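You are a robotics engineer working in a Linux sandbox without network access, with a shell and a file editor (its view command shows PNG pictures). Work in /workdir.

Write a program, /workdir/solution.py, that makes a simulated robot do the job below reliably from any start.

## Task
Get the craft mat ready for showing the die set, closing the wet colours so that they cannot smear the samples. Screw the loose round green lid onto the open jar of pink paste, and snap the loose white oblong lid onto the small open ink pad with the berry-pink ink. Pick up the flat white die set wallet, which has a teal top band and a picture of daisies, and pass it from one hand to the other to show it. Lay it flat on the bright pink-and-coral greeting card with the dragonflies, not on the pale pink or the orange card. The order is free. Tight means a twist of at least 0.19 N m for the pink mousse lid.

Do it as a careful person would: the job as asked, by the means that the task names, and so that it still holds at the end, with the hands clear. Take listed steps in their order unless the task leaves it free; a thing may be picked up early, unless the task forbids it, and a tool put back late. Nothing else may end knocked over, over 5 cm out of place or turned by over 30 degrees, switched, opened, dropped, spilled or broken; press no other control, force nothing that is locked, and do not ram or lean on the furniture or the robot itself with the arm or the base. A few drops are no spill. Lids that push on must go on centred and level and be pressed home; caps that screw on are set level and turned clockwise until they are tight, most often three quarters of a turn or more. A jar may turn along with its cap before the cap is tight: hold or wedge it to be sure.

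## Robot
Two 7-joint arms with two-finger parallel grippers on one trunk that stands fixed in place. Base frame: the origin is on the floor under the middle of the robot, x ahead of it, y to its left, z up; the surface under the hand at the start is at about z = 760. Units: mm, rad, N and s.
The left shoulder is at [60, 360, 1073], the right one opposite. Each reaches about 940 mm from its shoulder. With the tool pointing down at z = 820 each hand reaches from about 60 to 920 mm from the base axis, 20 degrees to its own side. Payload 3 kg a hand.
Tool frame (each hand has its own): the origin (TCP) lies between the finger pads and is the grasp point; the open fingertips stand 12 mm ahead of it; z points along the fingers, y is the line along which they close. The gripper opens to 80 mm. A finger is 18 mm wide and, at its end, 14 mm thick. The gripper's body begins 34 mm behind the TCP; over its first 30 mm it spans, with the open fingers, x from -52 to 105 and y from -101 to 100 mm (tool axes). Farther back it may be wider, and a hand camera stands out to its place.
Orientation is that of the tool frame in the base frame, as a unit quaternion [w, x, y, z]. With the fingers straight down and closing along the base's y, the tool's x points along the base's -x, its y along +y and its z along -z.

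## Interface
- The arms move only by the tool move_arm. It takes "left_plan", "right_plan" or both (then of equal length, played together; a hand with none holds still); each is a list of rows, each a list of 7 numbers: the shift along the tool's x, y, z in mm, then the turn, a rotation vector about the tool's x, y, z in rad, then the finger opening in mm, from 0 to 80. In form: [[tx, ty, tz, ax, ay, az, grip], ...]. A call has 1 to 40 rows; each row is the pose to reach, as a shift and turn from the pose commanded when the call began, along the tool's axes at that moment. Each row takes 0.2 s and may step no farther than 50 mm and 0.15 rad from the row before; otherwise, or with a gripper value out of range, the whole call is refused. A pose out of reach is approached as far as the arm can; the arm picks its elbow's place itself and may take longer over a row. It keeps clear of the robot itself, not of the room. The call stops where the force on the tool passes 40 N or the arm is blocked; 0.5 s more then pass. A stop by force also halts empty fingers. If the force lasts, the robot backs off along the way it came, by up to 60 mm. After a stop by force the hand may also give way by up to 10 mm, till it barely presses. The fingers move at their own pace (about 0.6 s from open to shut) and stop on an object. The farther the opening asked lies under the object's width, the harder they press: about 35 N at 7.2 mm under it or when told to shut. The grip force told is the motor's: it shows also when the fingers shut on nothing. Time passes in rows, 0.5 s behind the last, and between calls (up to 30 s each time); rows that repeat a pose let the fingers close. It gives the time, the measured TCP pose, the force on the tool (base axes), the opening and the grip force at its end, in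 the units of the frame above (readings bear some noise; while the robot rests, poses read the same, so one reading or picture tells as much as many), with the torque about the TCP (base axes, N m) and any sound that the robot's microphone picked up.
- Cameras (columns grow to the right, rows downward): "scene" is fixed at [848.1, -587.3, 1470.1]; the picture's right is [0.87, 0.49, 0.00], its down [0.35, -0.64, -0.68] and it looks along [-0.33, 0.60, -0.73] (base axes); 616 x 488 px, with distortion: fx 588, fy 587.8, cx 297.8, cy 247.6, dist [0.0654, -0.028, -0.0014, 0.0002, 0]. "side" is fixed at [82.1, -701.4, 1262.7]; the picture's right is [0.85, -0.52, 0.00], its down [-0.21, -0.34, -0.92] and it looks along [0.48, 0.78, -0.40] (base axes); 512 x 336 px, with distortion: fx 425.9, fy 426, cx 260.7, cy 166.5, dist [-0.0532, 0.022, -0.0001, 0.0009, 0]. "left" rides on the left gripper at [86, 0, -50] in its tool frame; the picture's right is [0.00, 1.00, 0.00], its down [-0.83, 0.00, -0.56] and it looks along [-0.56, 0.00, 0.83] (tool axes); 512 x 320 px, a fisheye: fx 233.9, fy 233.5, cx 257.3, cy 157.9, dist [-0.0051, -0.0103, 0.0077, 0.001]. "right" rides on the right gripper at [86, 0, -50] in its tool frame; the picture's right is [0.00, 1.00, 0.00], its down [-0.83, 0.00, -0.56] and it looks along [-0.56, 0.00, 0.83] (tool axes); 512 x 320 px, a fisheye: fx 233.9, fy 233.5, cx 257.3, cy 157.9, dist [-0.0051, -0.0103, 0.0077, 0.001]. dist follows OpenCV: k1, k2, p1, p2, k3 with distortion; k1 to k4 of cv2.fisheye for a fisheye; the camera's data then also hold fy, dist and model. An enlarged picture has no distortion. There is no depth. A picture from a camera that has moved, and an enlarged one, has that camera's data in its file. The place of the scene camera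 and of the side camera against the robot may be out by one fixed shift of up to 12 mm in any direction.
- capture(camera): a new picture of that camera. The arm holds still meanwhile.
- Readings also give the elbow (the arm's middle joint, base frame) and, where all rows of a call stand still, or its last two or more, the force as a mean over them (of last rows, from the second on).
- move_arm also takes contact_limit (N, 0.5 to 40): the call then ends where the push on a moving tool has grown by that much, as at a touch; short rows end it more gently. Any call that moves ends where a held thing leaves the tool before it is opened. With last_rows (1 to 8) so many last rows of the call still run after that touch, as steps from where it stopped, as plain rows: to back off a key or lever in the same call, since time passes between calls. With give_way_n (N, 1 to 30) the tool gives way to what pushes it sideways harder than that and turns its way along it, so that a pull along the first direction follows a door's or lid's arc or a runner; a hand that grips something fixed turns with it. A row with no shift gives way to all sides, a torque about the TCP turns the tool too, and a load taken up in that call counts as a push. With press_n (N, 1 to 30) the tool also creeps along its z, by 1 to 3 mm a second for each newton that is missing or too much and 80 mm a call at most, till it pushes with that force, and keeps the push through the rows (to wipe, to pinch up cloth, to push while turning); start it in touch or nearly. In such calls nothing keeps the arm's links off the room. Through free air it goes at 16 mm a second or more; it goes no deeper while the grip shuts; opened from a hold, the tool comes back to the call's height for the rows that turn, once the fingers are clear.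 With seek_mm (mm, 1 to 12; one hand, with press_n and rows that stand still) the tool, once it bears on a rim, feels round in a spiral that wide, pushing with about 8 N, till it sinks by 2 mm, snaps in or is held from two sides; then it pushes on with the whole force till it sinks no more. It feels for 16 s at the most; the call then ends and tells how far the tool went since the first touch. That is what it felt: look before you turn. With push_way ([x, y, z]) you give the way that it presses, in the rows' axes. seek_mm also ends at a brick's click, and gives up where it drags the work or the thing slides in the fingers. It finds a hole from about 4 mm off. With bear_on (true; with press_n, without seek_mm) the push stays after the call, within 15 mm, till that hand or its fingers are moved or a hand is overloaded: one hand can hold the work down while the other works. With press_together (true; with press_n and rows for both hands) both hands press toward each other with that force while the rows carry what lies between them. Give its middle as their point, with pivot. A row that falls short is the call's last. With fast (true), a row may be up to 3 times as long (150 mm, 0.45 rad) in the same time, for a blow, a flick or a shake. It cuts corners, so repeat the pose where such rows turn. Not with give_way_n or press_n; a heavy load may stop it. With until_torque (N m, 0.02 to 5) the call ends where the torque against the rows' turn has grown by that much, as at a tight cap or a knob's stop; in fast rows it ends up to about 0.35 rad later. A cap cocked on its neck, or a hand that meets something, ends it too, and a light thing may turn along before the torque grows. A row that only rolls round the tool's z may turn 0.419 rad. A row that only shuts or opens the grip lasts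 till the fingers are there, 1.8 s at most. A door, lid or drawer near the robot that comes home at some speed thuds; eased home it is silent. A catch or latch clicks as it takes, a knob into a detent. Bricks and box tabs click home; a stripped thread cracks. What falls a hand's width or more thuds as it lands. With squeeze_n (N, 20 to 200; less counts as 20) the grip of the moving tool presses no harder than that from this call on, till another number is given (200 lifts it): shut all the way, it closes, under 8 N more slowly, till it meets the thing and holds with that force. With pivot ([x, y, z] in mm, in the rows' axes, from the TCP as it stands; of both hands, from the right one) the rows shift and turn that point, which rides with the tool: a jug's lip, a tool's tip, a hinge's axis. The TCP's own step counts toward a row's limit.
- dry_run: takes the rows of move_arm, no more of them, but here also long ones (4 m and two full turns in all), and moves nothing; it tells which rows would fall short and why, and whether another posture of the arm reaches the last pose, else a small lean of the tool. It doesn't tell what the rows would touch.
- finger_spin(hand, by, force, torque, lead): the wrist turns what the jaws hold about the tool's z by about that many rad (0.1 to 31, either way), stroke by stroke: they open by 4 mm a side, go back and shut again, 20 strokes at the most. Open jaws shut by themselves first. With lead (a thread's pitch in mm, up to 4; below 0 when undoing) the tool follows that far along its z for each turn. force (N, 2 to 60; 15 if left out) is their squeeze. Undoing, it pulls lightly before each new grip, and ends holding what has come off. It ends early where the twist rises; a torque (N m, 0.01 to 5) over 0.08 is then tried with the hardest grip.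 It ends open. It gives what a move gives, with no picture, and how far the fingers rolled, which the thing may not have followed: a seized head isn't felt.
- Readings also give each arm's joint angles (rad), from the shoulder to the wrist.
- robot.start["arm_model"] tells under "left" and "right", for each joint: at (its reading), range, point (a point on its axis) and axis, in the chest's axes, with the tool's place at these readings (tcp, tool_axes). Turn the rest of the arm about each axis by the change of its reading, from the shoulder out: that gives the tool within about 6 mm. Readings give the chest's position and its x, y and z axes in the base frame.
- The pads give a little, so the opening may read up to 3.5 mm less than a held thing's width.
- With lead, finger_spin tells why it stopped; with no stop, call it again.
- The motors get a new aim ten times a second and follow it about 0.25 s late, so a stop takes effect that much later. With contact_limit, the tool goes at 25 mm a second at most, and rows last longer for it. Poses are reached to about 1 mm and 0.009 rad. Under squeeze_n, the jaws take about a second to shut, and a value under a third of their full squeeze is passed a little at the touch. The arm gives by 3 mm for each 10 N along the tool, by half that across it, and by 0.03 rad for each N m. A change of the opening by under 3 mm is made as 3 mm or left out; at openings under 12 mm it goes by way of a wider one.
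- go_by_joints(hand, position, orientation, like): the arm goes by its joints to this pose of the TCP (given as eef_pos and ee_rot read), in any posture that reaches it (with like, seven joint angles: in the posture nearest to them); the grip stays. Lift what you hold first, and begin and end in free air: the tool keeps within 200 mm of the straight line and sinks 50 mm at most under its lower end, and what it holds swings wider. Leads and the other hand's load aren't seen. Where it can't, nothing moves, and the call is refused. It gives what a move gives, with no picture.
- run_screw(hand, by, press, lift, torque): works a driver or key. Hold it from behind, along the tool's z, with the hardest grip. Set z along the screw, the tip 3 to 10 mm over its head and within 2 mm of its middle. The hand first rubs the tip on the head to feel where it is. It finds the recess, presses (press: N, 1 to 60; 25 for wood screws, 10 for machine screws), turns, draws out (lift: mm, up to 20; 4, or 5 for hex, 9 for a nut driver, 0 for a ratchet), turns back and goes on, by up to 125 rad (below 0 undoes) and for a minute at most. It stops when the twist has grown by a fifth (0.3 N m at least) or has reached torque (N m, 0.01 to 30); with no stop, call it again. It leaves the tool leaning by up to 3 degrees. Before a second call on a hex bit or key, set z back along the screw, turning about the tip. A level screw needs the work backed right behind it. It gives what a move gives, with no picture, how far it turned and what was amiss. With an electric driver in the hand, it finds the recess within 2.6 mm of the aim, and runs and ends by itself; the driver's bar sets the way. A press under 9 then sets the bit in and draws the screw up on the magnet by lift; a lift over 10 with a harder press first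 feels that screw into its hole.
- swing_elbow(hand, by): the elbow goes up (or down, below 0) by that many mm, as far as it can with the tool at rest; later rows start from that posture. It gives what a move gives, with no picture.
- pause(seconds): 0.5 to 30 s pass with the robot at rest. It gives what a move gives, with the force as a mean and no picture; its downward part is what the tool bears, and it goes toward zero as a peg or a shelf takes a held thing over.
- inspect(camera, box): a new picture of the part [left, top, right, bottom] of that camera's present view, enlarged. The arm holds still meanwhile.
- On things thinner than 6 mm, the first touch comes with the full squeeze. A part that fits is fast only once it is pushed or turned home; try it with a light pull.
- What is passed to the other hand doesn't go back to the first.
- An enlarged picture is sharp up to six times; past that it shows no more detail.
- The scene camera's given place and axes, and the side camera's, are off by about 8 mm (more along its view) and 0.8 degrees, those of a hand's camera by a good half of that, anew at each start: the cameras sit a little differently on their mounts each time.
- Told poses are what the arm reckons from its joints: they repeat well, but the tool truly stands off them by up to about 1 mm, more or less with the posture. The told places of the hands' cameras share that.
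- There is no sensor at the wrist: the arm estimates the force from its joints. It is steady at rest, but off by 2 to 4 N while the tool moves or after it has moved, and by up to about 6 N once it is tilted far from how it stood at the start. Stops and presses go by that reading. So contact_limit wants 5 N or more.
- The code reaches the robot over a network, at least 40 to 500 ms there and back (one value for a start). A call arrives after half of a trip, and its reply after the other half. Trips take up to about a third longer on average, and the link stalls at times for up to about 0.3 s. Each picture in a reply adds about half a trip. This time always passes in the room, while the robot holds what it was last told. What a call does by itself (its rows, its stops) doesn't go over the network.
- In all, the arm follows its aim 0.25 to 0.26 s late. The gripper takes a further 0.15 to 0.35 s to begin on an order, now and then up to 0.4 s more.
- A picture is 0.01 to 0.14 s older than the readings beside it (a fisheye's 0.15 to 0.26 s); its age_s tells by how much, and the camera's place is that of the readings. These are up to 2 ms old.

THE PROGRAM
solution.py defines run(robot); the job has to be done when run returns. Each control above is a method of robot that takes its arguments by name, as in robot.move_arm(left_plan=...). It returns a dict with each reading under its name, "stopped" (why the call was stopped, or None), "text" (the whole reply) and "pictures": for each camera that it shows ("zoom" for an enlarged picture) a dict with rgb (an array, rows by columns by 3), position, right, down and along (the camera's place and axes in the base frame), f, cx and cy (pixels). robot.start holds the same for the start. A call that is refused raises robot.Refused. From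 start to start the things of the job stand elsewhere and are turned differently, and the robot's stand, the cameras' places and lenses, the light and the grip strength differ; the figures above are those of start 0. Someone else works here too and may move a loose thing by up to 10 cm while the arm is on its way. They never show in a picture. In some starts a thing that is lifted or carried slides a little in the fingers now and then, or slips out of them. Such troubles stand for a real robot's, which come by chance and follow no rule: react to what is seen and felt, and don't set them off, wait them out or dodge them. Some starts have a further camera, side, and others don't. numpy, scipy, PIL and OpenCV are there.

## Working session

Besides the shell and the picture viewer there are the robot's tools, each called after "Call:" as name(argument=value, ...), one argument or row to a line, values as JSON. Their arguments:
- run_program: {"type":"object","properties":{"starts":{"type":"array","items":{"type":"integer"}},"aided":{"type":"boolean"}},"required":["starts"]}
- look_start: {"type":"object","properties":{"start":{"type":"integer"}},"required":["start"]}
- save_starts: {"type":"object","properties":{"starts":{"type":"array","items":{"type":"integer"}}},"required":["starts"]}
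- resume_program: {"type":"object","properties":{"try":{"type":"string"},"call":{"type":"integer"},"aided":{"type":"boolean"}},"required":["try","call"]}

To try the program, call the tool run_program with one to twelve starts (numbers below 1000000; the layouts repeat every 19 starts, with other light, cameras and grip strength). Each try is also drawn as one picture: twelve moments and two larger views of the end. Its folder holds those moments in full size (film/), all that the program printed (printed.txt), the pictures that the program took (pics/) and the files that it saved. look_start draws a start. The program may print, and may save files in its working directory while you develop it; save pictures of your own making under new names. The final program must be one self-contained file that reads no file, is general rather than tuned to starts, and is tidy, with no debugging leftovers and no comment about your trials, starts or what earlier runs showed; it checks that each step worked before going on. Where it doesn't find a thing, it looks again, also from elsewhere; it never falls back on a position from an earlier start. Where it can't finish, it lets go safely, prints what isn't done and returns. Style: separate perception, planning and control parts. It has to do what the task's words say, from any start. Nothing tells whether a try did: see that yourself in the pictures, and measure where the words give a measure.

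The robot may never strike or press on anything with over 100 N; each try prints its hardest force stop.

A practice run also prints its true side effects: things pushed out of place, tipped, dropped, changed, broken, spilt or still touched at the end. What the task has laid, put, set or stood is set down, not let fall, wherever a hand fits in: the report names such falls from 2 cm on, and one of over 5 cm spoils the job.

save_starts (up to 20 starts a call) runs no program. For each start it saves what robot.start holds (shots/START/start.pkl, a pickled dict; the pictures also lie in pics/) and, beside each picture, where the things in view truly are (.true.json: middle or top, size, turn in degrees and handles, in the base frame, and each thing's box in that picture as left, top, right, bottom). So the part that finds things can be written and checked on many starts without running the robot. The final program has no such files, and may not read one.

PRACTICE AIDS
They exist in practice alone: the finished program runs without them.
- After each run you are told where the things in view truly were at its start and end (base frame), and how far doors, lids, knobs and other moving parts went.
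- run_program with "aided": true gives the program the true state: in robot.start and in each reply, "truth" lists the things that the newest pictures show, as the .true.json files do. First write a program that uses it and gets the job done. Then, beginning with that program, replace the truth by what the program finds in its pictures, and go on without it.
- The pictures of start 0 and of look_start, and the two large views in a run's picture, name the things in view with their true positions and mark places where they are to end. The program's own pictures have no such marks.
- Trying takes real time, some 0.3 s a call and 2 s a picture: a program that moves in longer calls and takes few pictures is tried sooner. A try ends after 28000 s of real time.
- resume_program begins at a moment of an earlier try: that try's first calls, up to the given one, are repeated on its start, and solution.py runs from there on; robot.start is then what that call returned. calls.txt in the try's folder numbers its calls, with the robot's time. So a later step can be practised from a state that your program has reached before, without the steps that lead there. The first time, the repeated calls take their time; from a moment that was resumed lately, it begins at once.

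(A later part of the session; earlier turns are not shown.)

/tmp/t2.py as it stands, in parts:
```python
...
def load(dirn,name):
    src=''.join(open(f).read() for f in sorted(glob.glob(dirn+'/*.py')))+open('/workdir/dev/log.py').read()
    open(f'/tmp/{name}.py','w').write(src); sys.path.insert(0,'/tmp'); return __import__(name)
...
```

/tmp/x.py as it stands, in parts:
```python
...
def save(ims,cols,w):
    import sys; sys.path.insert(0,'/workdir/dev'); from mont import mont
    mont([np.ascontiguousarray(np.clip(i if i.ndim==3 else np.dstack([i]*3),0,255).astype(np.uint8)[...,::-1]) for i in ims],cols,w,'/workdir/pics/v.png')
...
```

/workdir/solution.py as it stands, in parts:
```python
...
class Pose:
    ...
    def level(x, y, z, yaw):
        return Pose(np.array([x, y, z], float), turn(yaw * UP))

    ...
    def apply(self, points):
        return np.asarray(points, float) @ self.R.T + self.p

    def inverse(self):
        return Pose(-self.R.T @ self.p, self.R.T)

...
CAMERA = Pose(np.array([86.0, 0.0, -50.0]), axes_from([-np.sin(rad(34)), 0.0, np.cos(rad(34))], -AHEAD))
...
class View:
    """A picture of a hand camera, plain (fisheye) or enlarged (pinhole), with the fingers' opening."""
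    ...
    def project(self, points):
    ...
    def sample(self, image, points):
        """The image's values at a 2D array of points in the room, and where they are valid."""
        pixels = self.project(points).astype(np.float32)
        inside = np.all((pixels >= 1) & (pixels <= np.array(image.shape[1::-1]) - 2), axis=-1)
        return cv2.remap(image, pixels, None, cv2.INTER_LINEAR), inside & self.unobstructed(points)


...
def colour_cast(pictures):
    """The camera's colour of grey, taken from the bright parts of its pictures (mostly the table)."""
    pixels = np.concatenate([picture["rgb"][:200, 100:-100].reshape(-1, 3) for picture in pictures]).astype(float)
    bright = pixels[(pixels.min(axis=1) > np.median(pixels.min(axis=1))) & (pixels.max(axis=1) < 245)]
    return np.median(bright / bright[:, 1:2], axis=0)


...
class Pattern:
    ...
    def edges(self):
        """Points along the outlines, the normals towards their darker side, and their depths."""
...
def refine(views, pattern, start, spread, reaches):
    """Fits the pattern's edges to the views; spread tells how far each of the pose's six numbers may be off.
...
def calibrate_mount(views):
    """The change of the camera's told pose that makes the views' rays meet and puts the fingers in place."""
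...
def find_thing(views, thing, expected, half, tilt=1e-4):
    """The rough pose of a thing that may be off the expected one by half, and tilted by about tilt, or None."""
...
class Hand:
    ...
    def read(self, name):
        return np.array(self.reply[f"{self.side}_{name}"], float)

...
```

```bash
cd /workdir; sed -n 1,530p solution.py
```

```text
"""Gets a craft mat ready for showing a die set.

The right hand snaps the white lid on the open ink pad and screws the green lid on the open jar. Then it
takes the die set wallet off its rack and passes it to the left hand, which lays it on the dragonfly card.
All things are found and measured in the pictures of the two hand cameras.
"""
import itertools
from dataclasses import dataclass

import cv2
import numpy as np
from scipy import ndimage
from scipy.optimize import least_squares
from scipy.spatial.transform import Rotation


class Trouble(Exception):
    """A step has not worked."""


# ======================================================================================
# Geometry (mm and rad; poses are in the base frame unless said otherwise)
# ======================================================================================

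UP = np.array([0.0, 0.0, 1.0])
AHEAD, LEFT = np.eye(3)[:2]
TABLE_Z = 760.0
TABLE_MIDDLE, TABLE_HALF = (600, 0), (400, 520)  # the part of the table that the arms reach
OPEN = 80.0  # the fingers' full opening
rad = np.radians


def unit(vector):
    return np.asarray(vector, float) / np.linalg.norm(vector)


def turn(vector):
    """Rotation matrix of a rotation vector."""
    return Rotation.from_rotvec(vector).as_matrix()


def turn_vector(matrix):
    return Rotation.from_matrix(matrix).as_rotvec()


def heading(angle):
    return np.array([np.cos(angle), np.sin(angle), 0.0])


def axes_from(z, y):
    """Axes with this z, and with y as near to the given one as can be."""
    z = unit(z)
    y = unit(y - np.dot(y, z) * z)
    return np.column_stack([np.cross(y, z), y, z])


def tilting(normal):
    """The least rotation that takes the upright to a normal."""
    return turn(np.cross(UP, normal) / np.sinc(np.arccos(np.clip(normal[2], -1, 1)) / np.pi))


def leaning(azimuth, lean):
    """Tool axes pointing down, with the camera towards azimuth and the fingers leant that way."""
    out = heading(azimuth)
    return axes_from(out * np.sin(lean) - UP * np.cos(lean), np.cross(out, UP))


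@dataclass
class Pose:
    p: np.ndarray
    R: np.ndarray

    @staticmethod
    def level(x, y, z, yaw):
        return Pose(np.array([x, y, z], float), turn(yaw * UP))

    def __matmul__(self, other):
        return Pose(self.apply(other.p), self.R @ other.R)

    def apply(self, points):
        return np.asarray(points, float) @ self.R.T + self.p

    def inverse(self):
        return Pose(-self.R.T @ self.p, self.R.T)

    def shifted(self, shift):
        return Pose(self.p + shift, self.R)

    def raised(self, height):
        return self.shifted(height * UP)

    def not_below(self, z):
        return self.raised(max(z - self.p[2], 0))

    def swung(self, point, rotation):
        """Turned about a point by a rotation vector."""
        return Pose(point + turn(rotation) @ (self.p - point), turn(rotation) @ self.R)

    def changed(self, change):
        """Shifted by change[:3] and turned by change[3:], both in its own axes."""
        return self @ Pose(change[:3], turn(change[3:]))

    def near(self, other, distance, angle=np.inf):
        return np.linalg.norm(self.p - other.p) < distance and np.linalg.norm(turn_vector(self.R.T @ other.R)) < angle

    @property
    def yaw(self):
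        return np.arctan2(self.R[1, 0], self.R[0, 0])

    @property
    def tilt(self):
        return np.arccos(np.clip(self.R[2, 2], -1, 1))


# The hand camera in the tool frame; its axes are the picture's right, down and along.
CAMERA = Pose(np.array([86.0, 0.0, -50.0]), axes_from([-np.sin(rad(34)), 0.0, np.cos(rad(34))], -AHEAD))


# ======================================================================================
# Perception: pictures
# ======================================================================================

class View:
    """A picture of a hand camera, plain (fisheye) or enlarged (pinhole), with the fingers' opening."""

    def __init__(self, picture, opening, mount=np.zeros(6), cast=np.ones(3)):
        self.picture = picture
        self.opening = opening
        self.told = Pose(np.array(picture["position"], float), axes_from(picture["along"], np.array(picture["down"])))
        self.camera = self.told.changed(mount)
        self.rgb = picture["rgb"].astype(np.float32) / np.float32(cast)
        self.focal = np.array([picture["f"], picture.get("fy", picture["f"])])
        self.centre = np.array([picture["cx"], picture["cy"]])
        self.fisheye = picture.get("dist") if picture.get("model") == "fisheye" else None

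    def project(self, points):
        local = self.camera.inverse().apply(points)
        if self.fisheye is None:
            return local[..., :2] / np.maximum(local[..., 2:], 1e-3) * self.focal + self.centre
        radius = np.hypot(local[..., :1], local[..., 1:2]) + 1e-9
        angle = np.arctan2(radius, local[..., 2:])
        angle = angle * np.polyval([*self.fisheye[::-1], 1.0], angle ** 2)
        return local[..., :2] / radius * angle * self.focal + self.centre

    def unobstructed(self, points):
        """Which points lie in the lens's field and not behind the hand's own fingers or body."""
        local = self.camera.inverse().apply(points)
        free = local[..., 2] > np.cos(rad(60)) * np.linalg.norm(local, axis=-1)
        ray = local @ CAMERA.R.T
        for face in (10.0, -10.0):
            share = (face - CAMERA.p[0]) / np.minimum(ray[..., 0], -1e-6)
            aside = np.abs(share * ray[..., 1]) - self.opening / 2
            ahead = CAMERA.p[2] + share * ray[..., 2]
            free &= (share > 1) | ~((ahead < -26) | ((ahead < 14) & (aside > -3) & (aside < 32)))
        return free

    def sample(self, image, points):
        """The image's values at a 2D array of points in the room, and where they are valid."""
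        pixels = self.project(points).astype(np.float32)
        inside = np.all((pixels >= 1) & (pixels <= np.array(image.shape[1::-1]) - 2), axis=-1)
        return cv2.remap(image, pixels, None, cv2.INTER_LINEAR), inside & self.unobstructed(points)


def plane_points(frame, half, step):
    """A grid in the frame's xy plane: columns go along its x, rows along its y."""
    x, y = (np.arange(-h, h + step / 2, step) for h in np.broadcast_to(half, 2))
    return frame.apply(np.stack([*np.meshgrid(x, y), np.zeros((len(y), len(x)))], axis=-1))


def colour_cast(pictures):
    """The camera's colour of grey, taken from the bright parts of its pictures (mostly the table)."""
    pixels = np.concatenate([picture["rgb"][:200, 100:-100].reshape(-1, 3) for picture in pictures]).astype(float)
    bright = pixels[(pixels.min(axis=1) > np.median(pixels.min(axis=1))) & (pixels.max(axis=1) < 245)]
    return np.median(bright / bright[:, 1:2], axis=0)


def chroma(rgb):
    """Red and blue against green, free of the brightness."""
    level = rgb.mean(axis=-1) + 15
    return (rgb[..., 0] - rgb[..., 1]) / level, (rgb[..., 2] - rgb[..., 1]) / level


def colour_filter(hue, width, rise, fall=(8.0, 9.0)):
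    """A filter that gives 1 within width of a hue (degrees), where the strength lies between the two ramps."""
    def passes(rgb):
        red, blue = chroma(cv2.GaussianBlur(rgb, None, 0.6))
        strength = np.hypot(red, blue)
        off = np.abs((np.degrees(np.arctan2(blue, red)) - hue + 180) % 360 - 180)
        return np.float32(np.clip(2 - off / width, 0, 1) * np.interp(strength, [*rise, *fall], [0, 1, 1, 0]))
    return passes


def pink_or_glare(rgb):
    """Passes what is faintly pink, unless it is too dark to tell, and what glare has whitened."""
    level = cv2.GaussianBlur(rgb.mean(axis=-1), None, 0.6)
    bright = np.percentile(level, 95)
    pink = colour_filter(0, 60, (0.0, 0.07))(rgb) * np.interp(level, [40, 70], [0, 1])
    return np.float32(np.maximum(pink, np.interp(level, [bright, bright + 25], [0, 1])))


def redness(rgb):
    return chroma(rgb)[0]


def darkness(rgb):
    return -rgb[..., 1]


# ======================================================================================
# Perception: finding and measuring flat patterns
# ======================================================================================

@dataclass
class Patch:
    """A polygon on a thing's top face. It runs counter-clockwise round what the colour filter shows
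    brighter, clockwise round a hole; depth is the height of a side in the same colour."""
    corners: np.ndarray
    value: float = 1.0
    depth: float = 0.0
    closed: bool = True


def oblong(x, y, length, width, radius=0.0):
    corners = []
    for quarter, (sx, sy) in enumerate([(1, 1), (-1, 1), (-1, -1), (1, -1)]):
        middle = np.array([x + sx * (length / 2 - radius), y + sy * (width / 2 - radius)])
        steps = np.linspace(0, 1, 4) if radius else [0]
        corners += [middle + radius * heading((quarter + s) * np.pi / 2)[:2] for s in steps]
    return np.array(corners)


def disc(radius):
    return radius * np.array([heading(a)[:2] for a in np.linspace(0, 2 * np.pi, 120, endpoint=False)])


@dataclass
class Pattern:
    """What a top face looks like through a colour filter, with a blank margin round it."""
    colour: callable
    patches: list
    margin: float = 5.0

    @property
    def radius(self):
        return max(np.linalg.norm(patch.corners, axis=1).max() for patch in self.patches)

    def template(self, yaw, step):
        """The pattern drawn at this yaw, and the mask of the patches with their margin."""
        half = int((self.radius + self.margin) / step) + 2
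        drawn, covered = np.zeros((2, 6 * half + 3, 6 * half + 3), np.float32)
        for patch in self.patches:
            corners = np.int32(np.round((patch.corners @ turn(yaw * UP)[:2, :2].T / step + half) * 3 + 1))
            cv2.fillPoly(drawn, [corners], patch.value)
            cv2.fillPoly(covered, [corners], 1.0)
        drawn, covered = (cv2.resize(a, (2 * half + 1,) * 2, interpolation=cv2.INTER_AREA) for a in (drawn, covered))
        return drawn, np.float32(ndimage.distance_transform_edt(covered < 0.5) <= self.margin / step)

    def edges(self):
        """Points along the outlines, the normals towards their darker side, and their depths."""
        outlines = [np.vstack([p.corners, p.corners[:1]]) if p.closed else p.corners for p in self.patches]
        spacing = sum(np.linalg.norm(np.diff(outline, axis=0), axis=1).sum() for outline in outlines) / 240
        rows = []
        for patch, outline in zip(self.patches, outlines):
            for a, b in zip(outline, outline[1:]):
                count = int(round(np.linalg.norm(b - a) / spacing))
                normal = np.cross([*unit(b - a), 0], UP)
                rows += [[*(a + (b - a) * (k + 1) / (count + 1)), 0, *normal, patch.depth] for k in range(count)]
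        rows = np.array(rows)
        return rows[:, :3], rows[:, 3:6], rows[:, 6]


def search(views, pattern, frames, half, step, yaws):
    """Slides and turns the pattern over the frames' planes. Returns its best pose and score (1 is a full match)."""
    images = [pattern.colour(view.rgb) for view in views]
    templates = [pattern.template(yaw, step) for yaw in yaws]
    best, best_score = None, -np.inf
    for frame in frames:
        grid = plane_points(frame, np.add(half, pattern.radius + pattern.margin), step)
        total, weights = np.zeros((2, *grid.shape[:2]), np.float32)
        for view, image in zip(views, images):
            values, valid = view.sample(image, grid)
            sight = view.camera.p - grid
            weight = valid * ((sight @ frame.R[:, 2]) ** 2 / np.sum(sight ** 2, axis=-1)) ** 3
            total += weight * values
            weights += weight
        seen = total / np.maximum(weights, 1e-9)
        for yaw, (drawn, mask) in zip(yaws, templates):
            overlap = cv2.filter2D(seen, -1, drawn, borderType=cv2.BORDER_CONSTANT)
            present = cv2.filter2D(seen ** 2, -1, mask, borderType=cv2.BORDER_CONSTANT)
            score = (2 * overlap - present) / np.sum(drawn ** 2)
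            if score.max() > best_score:
                best_score = float(score.max())
                best = Pose(grid[np.unravel_index(score.argmax(), score.shape)], frame.R @ turn(yaw * UP))
    return best, best_score


def find_edges(view, image, pattern_edges, pose, reach):
    """Looks for each edge point within reach of where the pose puts it.

    Returns the points that were found, their normals, their pixels and the picture's way across the edge.
    """
    points, normals, depths = pattern_edges
    side_seen = np.sum((pose.inverse().apply(view.camera.p) - points) * normals, axis=1) > 0
    rim = points - np.outer(depths * side_seen, UP)
    offsets = np.arange(-24, 25) * reach / 16
    profiles, valid = view.sample(image, pose.apply(rim[:, None] + offsets[:, None] * normals[:, None]))
    slope = -ndimage.gaussian_filter1d(profiles, 2.5, order=1, mode="nearest")
    peak = 8 + slope[:, 8:-8].argmax(axis=1)
    before, top, after = (slope[np.arange(len(rim)), peak + k] for k in (-1, 0, 1))
    use = valid.all(axis=1) & (top > 1e-4) & (top >= before) & (top >= after)
    if use.sum() < 12:
        return None
    use &= top > 0.2 * np.median(top[use])
    shift = offsets[peak] + (after - before) / np.maximum(2 * top - before - after, 1e-9) * reach / 32
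    edge = (rim + shift[:, None] * normals)[use]
    pixels = view.project(pose.apply(edge))
    along = view.project(pose.apply(edge + 0.1 * np.cross(UP, normals[use]))) - pixels
    return rim[use], normals[use], pixels, along[:, ::-1] * [1, -1] / np.linalg.norm(along, axis=1, keepdims=True)


def refine(views, pattern, start, spread, reaches):
    """Fits the pattern's edges to the views; spread tells how far each of the pose's six numbers may be off.

    Returns the pose, and the share of the edges that lie in place in the view that shows most of them.
    """
    edges = pattern.edges()
    images = [pattern.colour(view.rgb) for view in views]
    spread = np.array([*spread, 0.5])  # the seventh number lets all patches swell, as blur makes them
    scaled = np.zeros(7)
    for reach in reaches:
        pose = start.changed((scaled * spread)[:6])
        found = [(view, find_edges(view, image, edges, pose, reach)) for view, image in zip(views, images)]
        found = [(view, *hits) for view, hits in found if hits]
        if not found:
            return start, 0.0

        def misses(x):
            moved, swell = start.changed((x * spread)[:6]), x[6] * spread[6]
            return [np.sum((view.project(moved.apply(rim + swell * normals)) - pixels) * across, axis=1)
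                    for view, rim, normals, pixels, across in found]

        for _ in range(4):
            off = np.concatenate(misses(scaled))
            noise = max(1.5 * np.median(np.abs(off)), 0.3)
            weight = 0.4 / noise / (1 + (off / (2.5 * noise)) ** 2)
            scaled = least_squares(lambda x: np.append(np.concatenate(misses(x)) * weight, x), scaled, method="lm").x
    in_place = max(np.sum(np.abs(off) < 2.0) for off in misses(scaled))
    return start.changed((scaled * spread)[:6]), in_place / len(edges[0])


# ======================================================================================
# Perception: how a hand camera truly sits on its mount
# ======================================================================================

FINGER_CORNER = 49.0  # the outer corners of the open finger pads, either side of FINGER_FACE
FINGER_FACE = Pose(np.array([9.0, 0.65, 9.9]), axes_from([1, 0, 0], UP))
FINGER_PADS = Pattern(darkness, [Patch(np.array([[0, -13], [0, 0], [-8, 0]]) + [FINGER_CORNER, 0], closed=False),
                                 Patch(np.array([[8, 0], [0, 0], [0, -13]]) - [FINGER_CORNER, 0], closed=False)])


def finger_face(views):
    """Where the open finger pads appear, in the camera's frame, or None. Only they are dark in every view."""
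    view = View({**views[0].picture, "rgb": np.max([other.picture["rgb"] for other in views], axis=0)}, np.inf)
    told = view.told @ CAMERA.inverse() @ FINGER_FACE
    starts = [told.changed(np.array([x, y, 0, 0, 0, 0])) for x in (-5, 5) for y in (-8, 0, 8)]
    fits = [refine([view], FINGER_PADS, start, [5, 5, 8, 1e-4, 1e-4, 0.02], (10, 5, 2, 1.2)) for start in starts]
    face, share = max(fits, key=lambda fit: fit[1])
    return view.told.inverse() @ face if share > 0.85 else None


def match_features(views):
    """For pairs of views, the rays (each in its camera's frame) along which both see the same feature."""
    grid = plane_points(Pose.level(*TABLE_MIDDLE, TABLE_Z, 0), TABLE_HALF, 1.0)
    sift = cv2.SIFT_create(2500, contrastThreshold=0.012)
    found = []
    for view in views:
        grey, valid = view.sample(view.rgb[..., 1].copy(), grid)
        valid &= np.linalg.norm(grid - view.camera.p, axis=-1) < 600
        grey = np.clip(grey * 200 / np.percentile(grey[valid], 90), 0, 255).astype(np.uint8)
        keys = sift.detect(grey, ndimage.binary_erosion(valid, iterations=8).astype(np.uint8))
        upright = {key.pt: cv2.KeyPoint(*key.pt, key.size, 0, key.response, key.octave) for key in keys}
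        keys, marks = sift.compute(grey, list(upright.values()))
        rays = view.told.inverse().apply(np.reshape([[*key.pt, 0.0] for key in keys], (-1, 3)) + grid[0, 0])
        found.append((rays / np.linalg.norm(rays, axis=1, keepdims=True), marks))
    pairs = []
    for (i, (a, marks_a)), (j, (b, marks_b)) in itertools.combinations(enumerate(found), 2):
        matches = cv2.BFMatcher().knnMatch(marks_a, marks_b, k=2) if min(len(a), len(b)) > 8 else []
        good = [best for best, second in matches if best.distance < 0.7 * second.distance]
        if len(good) >= 8:
            pairs.append((i, j, a[[m.queryIdx for m in good]], b[[m.trainIdx for m in good]]))
    return pairs


def calibrate_mount(views):
    """The change of the camera's told pose that makes the views' rays meet and puts the fingers in place."""
    pairs = match_features(views)
    face = finger_face(views)
    corners = [[-FINGER_CORNER, 0, 0], [FINGER_CORNER, 0, 0]]
    true_corners = (CAMERA.inverse() @ FINGER_FACE).apply(corners)

    def finger_misses(change):
        if face is None:
            return np.zeros(4)
        seen, meant = face.apply(corners), (true_corners - change[:3]) @ turn(change[3:6])
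        return (meant[:, :2] - seen[:, :2] * meant[:, 2:] / seen[:, 2:]).ravel()

    def ray_misses(change):
        """By how many mrad each pair of rays misses the plane through both cameras."""
        cameras = [view.told.changed(change[:6] + own) for view, own in zip(views, change[6:].reshape(-1, 6))]
        angles = [np.zeros(1)]
        for i, j, a, b in pairs:
            base = unit(cameras[j].p - cameras[i].p)
            a, b = a @ cameras[i].R.T, b @ cameras[j].R.T
            angles.append(np.cross(a, b) @ base / np.sqrt(2 - (a @ base) ** 2 - (b @ base) ** 2))
        return 1000 * np.concatenate(angles)

    # Six numbers for the mount, and six small ones for the arm's own error at each view.
    spread = np.concatenate([np.repeat([6.0, 0.008], 3), np.tile(np.repeat([0.4, 0.0007], 3), len(views))])
    scaled = np.zeros(len(spread))
    for noise in (30, 15, 8, 4, 2, 2):
        weight = 1.5 / noise / (1 + (ray_misses(scaled * spread) / noise) ** 2)
        scaled = least_squares(lambda x: np.concatenate([ray_misses(x * spread) * weight,
                                                         finger_misses(x * spread) / 0.1, x]), scaled, method="lm").x
    return (scaled * spread)[:6]


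# ======================================================================================
# Perception: the things of the job. A thing's pose is that of the middle of its top face.
# ======================================================================================

@dataclass(eq=False)
class Thing:
    name: str
    size: tuple  # length, width, height
    rough: Pattern  # for finding it
    fine: Pattern  # for measuring it
    period: float  # the turn after which it looks the same (0 if it is round)
    floors: tuple = (3,)  # the heights over the table at which it may stand
    shown: float = 0.85  # the share of its fine edges that a close view has to show

    @property
    def step(self):
        """The size of the cells in which it is searched for."""
        return max(self.rough.radius / 25, 1.2)


SWATCHES_X, RULE_X = 3.25, 18.05  # the middle of the nine swatches on the white lid, and the dark rule over them
SWATCHES = [Patch(oblong(SWATCHES_X + 8.35 * i, 8.35 * j, 7.17, 7.17), 0.62 + 0.14 * (j - i))
            for i in (-1, 0, 1) for j in (-1, 0, 1)]
PAD_LID = Thing("white lid", (68.5, 39, 12), Pattern(colour_filter(16, 6, (0.0, 0.8)), SWATCHES, 7),
                Pattern(redness, SWATCHES), 2 * np.pi)
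FELT = [Patch(oblong(0, 0, 54.5, 27.9, 3))]
INK_PAD = Thing("open ink pad", (67, 39, 13), Pattern(colour_filter(15, 7, (0.25, 0.5)), FELT, 4),
                Pattern(redness, FELT), np.pi)
JAR_LID = Thing("green lid", (67, 67, 13.5),
                Pattern(colour_filter(-170, 14, (0.04, 0.11), (0.33, 0.45)),
                        [Patch(disc(33), depth=11), Patch(oblong(0, 0, 33.5, 42.4)[::-1], 0.0)]),
                Pattern(darkness, [Patch(oblong(0, 0, 33.5, 42.4)), Patch(oblong(0, 0, 32.4, 41.3)[::-1])]), np.pi)
JAR = Thing("open jar", (66, 66, 36),
            Pattern(colour_filter(0, 18, (0.025, 0.07), (0.17, 0.25)), [Patch(disc(31), depth=12)], 12),
            Pattern(pink_or_glare, [Patch(disc(30.55))]), 0.0, shown=0.5)
WALLET_PRINT = [Patch(oblong(84.4, 0, 36.2, 150)), Patch(oblong(-0.8, 25.8, 107.8, 73.4), 0.7)]
WALLET = Thing("wallet", (205, 150, 4), Pattern(colour_filter(166, 14, (0.06, 0.3)), WALLET_PRINT, 12),
               Pattern(colour_filter(166, 40, (0.0, 0.5)), WALLET_PRINT), 2 * np.pi, tuple(range(5, 140, 20)), 0.5)
CARD_PRINT = Pattern(colour_filter(14, 17, (0.3, 0.55)), [Patch(oblong(0, 0, 173, 124))], 12)
CARD = Thing("dragonfly card", (181, 133, 5), CARD_PRINT, CARD_PRINT, np.pi)
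LIDS = (PAD_LID, JAR_LID)
THINGS = (*LIDS, INK_PAD, JAR, WALLET, CARD)


def match(views, thing, frames, half):
    """The best pose for a thing in these frames' planes, up to half off their origins, and its score."""
    return search(views, thing.rough, frames, half, thing.step, np.arange(0, max(thing.period, 0.1), np.pi / 18))


def find_thing(views, thing, expected, half, tilt=1e-4):
    """The rough pose of a thing that may be off the expected one by half, and tilted by about tilt, or None."""
    pose, score = match(views, thing, [expected], half)
    if score < 0.55:
        return None
    near = sorted(views, key=lambda view: np.linalg.norm(view.camera.p - pose.p))[:5]
    spread = [3 * thing.step, 3 * thing.step, 4 * thing.step, tilt, tilt, 0.1]
    return refine(near, thing.rough, pose, spread, thing.step * np.array([3, 2, 1.5]))[0]


def find_anywhere(views, thing, middle=TABLE_MIDDLE, half=TABLE_HALF):
    """The rough pose of a thing within the area, or None. A lid may also have fallen on or against others."""
    def levels(floors):
        return [Pose.level(*middle[:2], TABLE_Z + floor + thing.size[2], 0) for floor in floors]

    pose, score = match(views, thing, levels(thing.floors), half)
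    if thing in LIDS and score < 0.78:
        pose, score = match(views, thing, levels(range(3, 70, 12)), half)
    if thing is JAR_LID and score < 0.88:
        slopes = [turn(rad(angle) * heading(rad(way))) for angle in (20, 40) for way in range(0, 360, 30)]
        frames = [Pose(pose.p + height * UP, axes) for axes in slopes for height in (-8, 0, 8)]
        leant, leant_score = match(views, thing, frames, 20)
        if leant_score > score + 0.06:
            return find_thing(views, thing, leant, 10, 0.1)
    return find_thing(views, thing, pose, 10)


def turned_by_rule(view, lid):
    """The white lid's pose, turned so that its rule is in place: in glare, the swatches alone look alike four ways."""
    def contrast(pose):
        strips = plane_points(pose.shifted(RULE_X * pose.R[:, 0]), (0.85, 10), 0.85)
        before, rule, after = view.sample(darkness(view.rgb), strips)[0].mean(axis=0)
        return rule - max(before, after)

    middle = lid.apply(SWATCHES_X * AHEAD)
    return max((lid.swung(middle, quarter * np.pi / 2 * lid.R[:, 2]) for quarter in range(4)), key=contrast)


def measure_thing(views, thing, rough, tilt=1e-4):
    """The exact pose of a thing from close views, or None if they do not show it there."""
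    spread = [3 * thing.step, 3 * thing.step, 4 * thing.step, tilt, tilt, 0.1]
    rough = refine(views, thing.rough, rough, spread, thing.step * np.array([2.5, 1.5]))[0]
    pose, share = refine(views, thing.fine, rough, spread, thing.step * np.array([1.5, 0.8, 0.5]))
    if thing is PAD_LID:
        pose = turned_by_rule(views[0], pose)
    return pose if share > thing.shown else None


# ======================================================================================
# Perception: what stands in the hands' way
# ======================================================================================

class Relief:
    """The heights of what stands on the table. A point counts as solid where most views
    agree on its colour, and that is not the colour of the table behind it."""
```

```bash
cd /workdir; cat dev/data.py | head -80; cat dev/build.sh; cat runs/030_start461/pics/083_right.json; cat runs/030_start461/pics/084_zoom.json; cat /tmp/ed.py
```

```text
import pickle,glob,time
np.set_printoptions(precision=2,suppress=True,linewidth=200)
RUNS=sorted(f.split('/')[-2] for f in glob.glob('/workdir/runs/00[78]_*/data.pkl'))
def load(run): return pickle.load(open(f'/workdir/runs/{run}/data.pkl','rb'))
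def get(D,tag,hand=None): return [d for d in D if d['tag']==tag and hand in (None,d['hand'])]
def tru(d): return {t['name']:t for t in (d.get('truth') or [])}
def alltruth(D):
    T={}
    for d in get(D,'survey'): T.update(tru(d))
    return T
def save(ims,cols,w):
    import sys; sys.path.insert(0,'/workdir/dev'); from mont import mont
    mont([np.ascontiguousarray(np.clip(i if i.ndim==3 else np.dstack([i]*3),0,255).astype(np.uint8)[...,::-1]) for i in ims],cols,w,'/workdir/pics/v.png')
#!/bin/bash
# dev build (with logging) unless called with "final"
cd /workdir
if [ "$1" = final ]; then cat src/*.py | grep -v '#DEV$' > solution.py; else cat src/*.py dev/log.py > solution.py; for a in "$@"; do echo "$a" >> solution.py; done; fi
python3 -c "import ast;ast.parse(open('solution.py').read())" && python3 -B -c "import solution"
{"position": [826.9, -206.2, 947.6], "right": [0.4458, -0.8951, 0.0013], "down": [-0.8831, -0.4396, 0.1638], "along": [-0.146, -0.0742, -0.9865], "f": 233.9, "cx": 257.3, "cy": 157.9, "fy": 233.5, "dist": [-0.0051, -0.0103, 0.0077, 0.001], "model": "fisheye", "age_s": 0.228}{"position": [826.9, -206.2, 947.6], "right": [0.4458, -0.8951, 0.0013], "down": [-0.8831, -0.4396, 0.1638], "along": [-0.1461, -0.0742, -0.9865], "f": 345.8, "cx": 254.0, "cy": 90.0, "age_s": 0.24}def sub(path, a, b):
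    s = open(path).read(); assert s.count(a) == 1, (path, a, s.count(a)); open(path, 'w').write(s.replace(a, b))
def between(path, a, b, new):
    s = open(path).read(); i = s.index(a); j = s.index(b, i) if b else len(s); open(path, 'w').write(s[:i] + new + s[j:])
```

```bash
cd /workdir; cat > dev/r1.py <<'E'
import sys, json, glob, importlib.util, numpy as np, cv2
from PIL import Image
np.set_printoptions(precision=2,suppress=True,linewidth=200)
def module(path):
    spec=importlib.util.spec_from_file_location('S',path); S=importlib.util.module_from_spec(spec); sys.modules['S']=S; spec.loader.exec_module(S); return S
def pic(run,name):
    d=json.load(open(f'/workdir/runs/{run}/pics/{name}.json')); d['rgb']=np.array(Image.open(f'/workdir/runs/{run}/pics/{name}.png').convert('RGB')); return d
def names(run,cam):
    return sorted(f.split('/')[-1][:-4] for f in glob.glob(f'/workdir/runs/{run}/pics/*_{cam}.png') if not f.split('/')[-1].startswith('000'))
def calib(S,run):
    ns=names(run,'right')
    zs=names(run,'zoom')
    first=int(zs[0][:3])-1
    views=[S.View(pic(run,n),80.0) for n in ns if int(n[:3])<first]
    return S.calibrate_mount(views), S.colour_cast([v.picture for v in views])
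E
cat > /tmp/t.py <<'E'
exec(open('/workdir/dev/r1.py').read())
S=module('/workdir/solution.py')
run='030_start461'
mount,cast=calib(S,run); print(mount,cast)
ims=[]
for a,b in [('083_right','084_zoom'),('092_right','093_zoom'),('101_right','102_zoom'),('157_right','158_zoom'),('165_right','166_zoom'),('172_right','173_zoom')]:
    try: v=S.View(pic(run,a),66,mount,cast); z=S.View(pic(run,b),66,mount,cast)
    except Exception as e: print(e); continue
    tcp=v.told@S.CAMERA.inverse()
    th=S.JAR_LID
    rough=S.find_thing([v],th,S.Pose.level(*tcp.p-3*S.UP,0),20,0.1)
    spread=[3*th.step,3*th.step,4*th.step,0.1,0.1,0.1]
    r2,sh0=S.refine([z],th.rough,rough,spread,th.step*np.array([2.5,1.5]))
    pose,share=S.refine([z],th.fine,r2,spread,th.step*np.array([1.5,0.8,0.5]))
    f=lambda p:((p.p-tcp.p),np.degrees(p.yaw).round(1),np.degrees(p.tilt).round(1))
    print(a,f(rough),f(r2),sh0,f(pose),share)
    im=cv2.resize(z.picture['rgb'],None,fx=2,fy=2)
    for p,pat,c in ((r2,th.rough,(255,0,0)),(pose,th.fine,(0,0,255))):
        for q in z.project(p.apply(pat.edges()[0])): cv2.circle(im,tuple(int(x) for x in q*2+0.5),1,c,-1)
    ims.append(cv2.resize(im,(560,560)))
while len(ims)<6: ims.append(np.zeros_like(ims[0]))
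Image.fromarray(np.vstack([np.hstack(ims[:3]),np.hstack(ims[3:])])).save('/tmp/v.png')
E
python3 -B /tmp/t.py; ls runs/030_start461/pics | sed -n 117,135p
```

```text
[ 0.32 -3.1  12.67 -0.   -0.    0.  ] [1.02 1.   0.97]
083_right (array([ 0.95, -0.26, -0.11]), np.float64(161.4), np.float64(0.9)) (array([ 0.72, -0.51, -0.47]), np.float64(161.5), np.float64(0.9)) 0.5181818181818182 (array([ 0.04, -0.81, -1.49]), np.float64(161.5), np.float64(0.4)) 0.8333333333333334
092_right (array([ 0.92, -0.32, -0.19]), np.float64(161.5), np.float64(0.8)) (array([ 0.8 , -0.5 , -0.42]), np.float64(161.5), np.float64(0.7)) 0.5181818181818182 (array([ 0.05, -0.82, -1.52]), np.float64(161.5), np.float64(0.4)) 0.8333333333333334
101_right (array([ 0.78, -0.34, -0.33]), np.float64(161.5), np.float64(0.9)) (array([ 0.75, -0.5 , -0.45]), np.float64(161.5), np.float64(0.8)) 0.5181818181818182 (array([ 0.04, -0.81, -1.51]), np.float64(161.5), np.float64(0.4)) 0.8333333333333334
157_right (array([ 0.92, -0.27, -0.48]), np.float64(161.3), np.float64(0.6)) (array([ 0.74, -0.49, -0.73]), np.float64(161.3), np.float64(0.6)) 0.5181818181818182 (array([ 0.06, -0.79, -1.74]), np.float64(161.4), np.float64(0.3)) 0.85
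165_right (array([ 0.9 , -0.3 , -0.53]), np.float64(161.4), np.float64(0.6)) (array([ 0.68, -0.52, -0.84]), np.float64(161.4), np.float64(0.4)) 0.5272727272727272 (array([ 0.08, -0.79, -1.73]), np.float64(161.4), np.float64(0.3)) 0.85
172_right (array([ 0.93, -0.31, -0.49]), np.float64(161.5), np.float64(0.4)) (array([ 0.8 , -0.49, -0.69]), np.float64(161.4), np.float64(0.5)) 0.5272727272727272 (array([ 0.09, -0.79, -1.74]), np.float64(161.3), np.float64(0.3)) 0.8541666666666666
170_right.json
170_right.png
171_zoom.json
171_zoom.png
172_right.json
172_right.png
173_zoom.json
173_zoom.png
182_right.json
182_right.png
183_zoom.json
183_zoom.png
185_right.json
185_right.png
186_zoom.json
186_zoom.png
200_right.json
200_right.png
201_zoom.json
```

View /tmp/v.png

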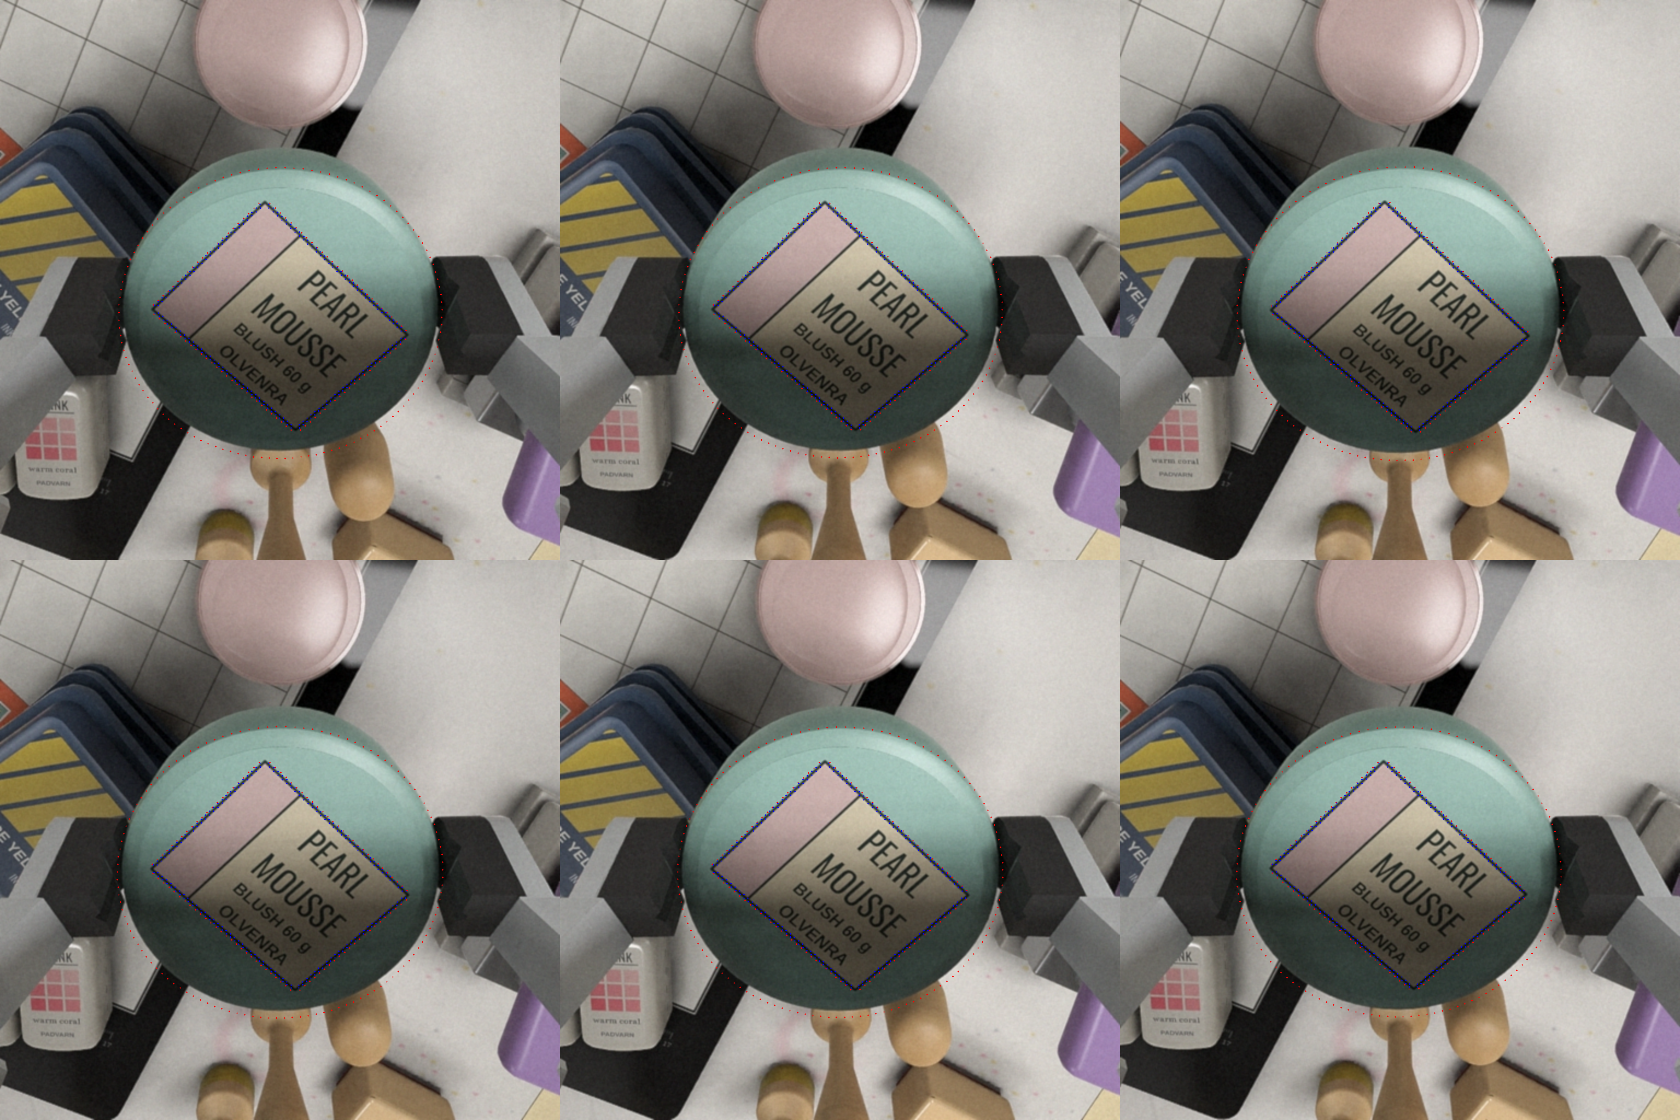

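```bash
cd /workdir; cat > /tmp/t.py <<'E'
exec(open('/workdir/dev/r1.py').read())
from scipy import ndimage
S=module('/workdir/solution.py')
run='030_start461'
mount,cast=calib(S,run)
v=S.View(pic(run,'083_right'),66,mount,cast); z=S.View(pic(run,'084_zoom'),66,mount,cast)
tcp=v.told@S.CAMERA.inverse(); th=S.JAR_LID
rough=S.find_thing([v],th,S.Pose.level(*tcp.p-3*S.UP,0),20,0.1)
spread=[3*th.step,3*th.step,4*th.step,0.1,0.1,0.1]
r2,sh0=S.refine([z],th.rough,rough,spread,th.step*np.array([2.5,1.5]))
pose,share=S.refine([z],th.fine,r2,spread,th.step*np.array([1.5,0.8,0.5]))
points,normals,depths=th.fine.edges(); reach=th.step*.5
offsets=np.arange(-24,25)*reach/16
prof,valid=z.sample(th.fine.colour(z.rgb),pose.apply(points[:,None]+offsets[:,None]*normals[:,None]))
slope=-ndimage.gaussian_filter1d(prof,2.5,order=1,mode='nearest')
top=slope[:,8:-8].max(1)
print(len(points),'valid',valid.all(1).sum(),'weak',(top<0.2*np.median(top)).sum())
print(np.round(top/np.median(top),1))
E
python3 -B /tmp/t.py; nproc; ls runs | wc -l; ls runs | tr '\n' ' '
```

```text
240 valid 202 weak 1
[0.6 0.6 0.6 0.5 0.6 0.6 0.6 0.6 0.6 0.5 0.7 0.5 0.5 0.6 0.6 0.5 0.7 0.5 0.5 0.6 0.7 0.6 0.6 0.7 0.6 0.7 0.7 0.9 1.  1.1 1.2 1.  1.2 1.2 1.2 1.5 1.3 1.4 1.5 1.6 1.6 1.6 1.9 1.8 1.9 1.9 2.  1.8 1.9
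 1.9 1.8 1.9 1.8 1.9 2.1 2.1 2.  2.2 2.1 1.9 2.2 2.1 2.  2.  2.  2.1 2.1 2.2 1.9 1.9 2.  1.8 2.  1.9 1.9 1.9 1.7 1.8 1.7 1.8 1.5 1.6 1.4 1.4 1.4 1.2 1.2 1.  1.  1.  1.  0.9 0.9 0.9 0.7 0.6 0.7 0.6
 0.6 0.7 0.7 0.6 0.6 0.5 0.7 0.6 0.6 0.6 0.6 0.5 0.7 0.5 0.7 0.7 0.6 0.6 0.7 0.6 0.6 0.7 0.6 0.6 1.1 1.2 1.3 1.2 1.5 1.5 1.4 1.5 1.6 1.6 1.7 1.8 1.7 1.9 1.7 1.8 1.8 1.9 2.  1.9 2.  2.  2.  1.9 1.9
 2.  2.1 2.  1.9 1.9 2.  2.  1.8 0.2 2.1 2.2 2.2 1.9 2.1 1.9 2.1 2.1 1.9 1.9 1.9 1.7 1.7 1.5 1.7 1.4 1.5 1.4 1.3 1.3 1.2 1.2 1.1 1.1 1.  0.9 0.8 0.8 0.7 0.7 0.7 0.9 0.7 0.7 0.6 0.7 0.7 0.6 0.6 0.7
 0.6 0.7 0.7 0.7 0.6 0.7 0.6 0.6 0.7 0.6 0.7 0.7 0.7 0.7 0.6 0.7 0.7 0.7 0.7 0.6 0.8 0.8 0.7 0.7 0.6 0.7 0.7 0.7 0.6 0.7 0.6 0.7 0.6 0.6 0.7 0.9 0.1 0.8 1.  0.9 0.9 1.1 1.  1. ]
2
131
002_start0 003_start0 004_start0 005_start0 006_start0 006_start1 006_start10 006_start11 006_start2 006_start3 006_start4 006_start5 006_start6 006_start7 006_start8 006_start9 007_start20 007_start34 008_start38 008_start41 008_start44 008_start46 008_start49 008_start55 009_start11 009_start4 010_start11 010_start3 011_start11 012_start3 013_start57 014_start72 015_start101 015_start102 015_start103 015_start104 015_start105 015_start106 016_start103 017_start103 018_start103 018_start104 018_start106 018_start107 019_start108 019_start109 019_start110 019_start111 019_start112 019_start113 019_start114 019_start115 019_start116 019_start117 020_start103 021_start110 021_start116 022_start116 023_start121 023_start122 023_start123 023_start124 023_start125 023_start126 023_start127 023_start129 024_start201 024_start202 024_start203 024_start204 024_start205 024_start206 024_start207 024_start208 024_start209 024_start210 024_start211 024_start212 025_start223 025_start225 025_start226 025_start227 025_start228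 025_start229 025_start230 025_start231 025_start232 026_start225 026_start227 026_start230 026_start231 026_start304 026_start306 026_start317 027_start225 027_start240 027_start241 027_start242 027_start319 028_start401 028_start402 028_start403 028_start404 028_start405 028_start406 028_start407 028_start408 028_start409 028_start410 029_start420 029_start421 029_start422 029_start424 029_start425 029_start426 029_start427 029_start431 029_start433 029_start437 030_start457 030_start461 030_start462 030_start464 030_start466 030_start467 030_start468 030_start470 030_start471 030_start472 030_start473 030_start474 
```

```bash
cd /workdir; cat dev/log.py; cat dev/sum.sh; head -60 runs/029_start420/printed.txt; ls runs/029_start420 runs/024_start201
```

```text
# ---- development logging ----
import pickle, time
np.set_printoptions(precision=2, suppress=True, linewidth=250)
_LOG = dict(file=None, truth={}, time=0, n=0, pics=[])
_NAMES = {'white lid': 'pink dye pad lid', 'open ink pad': 'pink dye ink pad', 'green lid': 'pink mousse lid', 'open jar': 'pink mousse jar', 'wallet': 'die set wallet', 'dragonfly card': 'dragonfly greeting card'}
Pose.__repr__ = lambda s: f"<{s.p.round(1)} yaw {np.degrees(s.yaw):.1f} tilt {np.degrees(s.tilt):.1f}>"
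def log(*a, truth=None):
    if _LOG['file'] is None: return
    t = _LOG['truth'].get(_NAMES[truth.name]) if truth else None
    print(f"{_LOG['n']:3d} {_LOG['time']:6.1f}", *a, *(['| true', t['centre'], t['yaw'], t['tilt'], t.get('foot_top_z')] if t else []), file=_LOG['file'], flush=True)
def log_call(hand, goal, options):
    r = hand.reply; m = goal.inverse() @ hand.tcp
    extra = [x for x in r['text'].split('\n') if not x.startswith(('left_', 'right_', 'time', 'chest')) and x.strip() and 'joints allow' not in x]
    o = options if isinstance(options, str) else ','.join(f'{k}={v}' for k, v in options.items() if k != 'push_way')
    log('    .', hand.side[0], hand.tcp, 'miss', round(np.linalg.norm(m.p), 1), round(np.linalg.norm(turn_vector(m.R)), 3), 'w', hand.width, hand.read('finger_force'), 'F', hand.read('force'), 'q', hand.read('joint angles').round(1), o, 'STOP' if r['stopped'] else '', ' / '.join(extra)[:260])
def log_start(robot):
    _LOG['file'] = open('log.txt', 'w'); _LOG['t0'] = time.time()
    def wrap(name):
        f = getattr(robot, name)
        def g(**k):
            _LOG['n'] += 1
            try: r = f(**k)
            except robot.Refused as e:
                log('REFUSED', name, str(e)[:150]); raise
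            _LOG['time'] = r.get('time', _LOG['time'])
            if name in ('capture', 'inspect'):
                _LOG['pics'].append((_LOG['n'], name, k, r['pictures'], r.get('truth')))
                for t in r.get('truth') or []: _LOG['truth'][t['name']] = t
            return r
        setattr(robot, name, g)
    for n in ('move_arm', 'capture', 'inspect', 'go_by_joints', 'pause'): wrap(n)
def log_end(robot):
    log('END', round(time.time() - _LOG['t0']))
    pickle.dump(_LOG['pics'], open('pics.pkl', 'wb'))
ONLY = ''
def only(steps):
    return {k: v for k, v in steps.items() if not ONLY or any(w in k for w in ONLY.split(','))}
#!/bin/bash
# short summary of logged runs
for d in "$@"; do echo "== $d"; grep -hE "INJECT|TROUBLE|REFUSED|MOVED|SEAT|LAID|END|thud|left the tool" $d/log.txt | cut -c1-190; grep -h " LID" $d/log.txt | tail -1 | cut -c1-120; grep -c snap $d/log.txt; done
runs/024_start201:
calls.txt
film
film.png
log.txt
pics
pics.pkl
printed.txt
solution.py

runs/029_start420:
calls.txt
film
film.png
log.txt
pics
pics.pkl
printed.txt
solution.py
```

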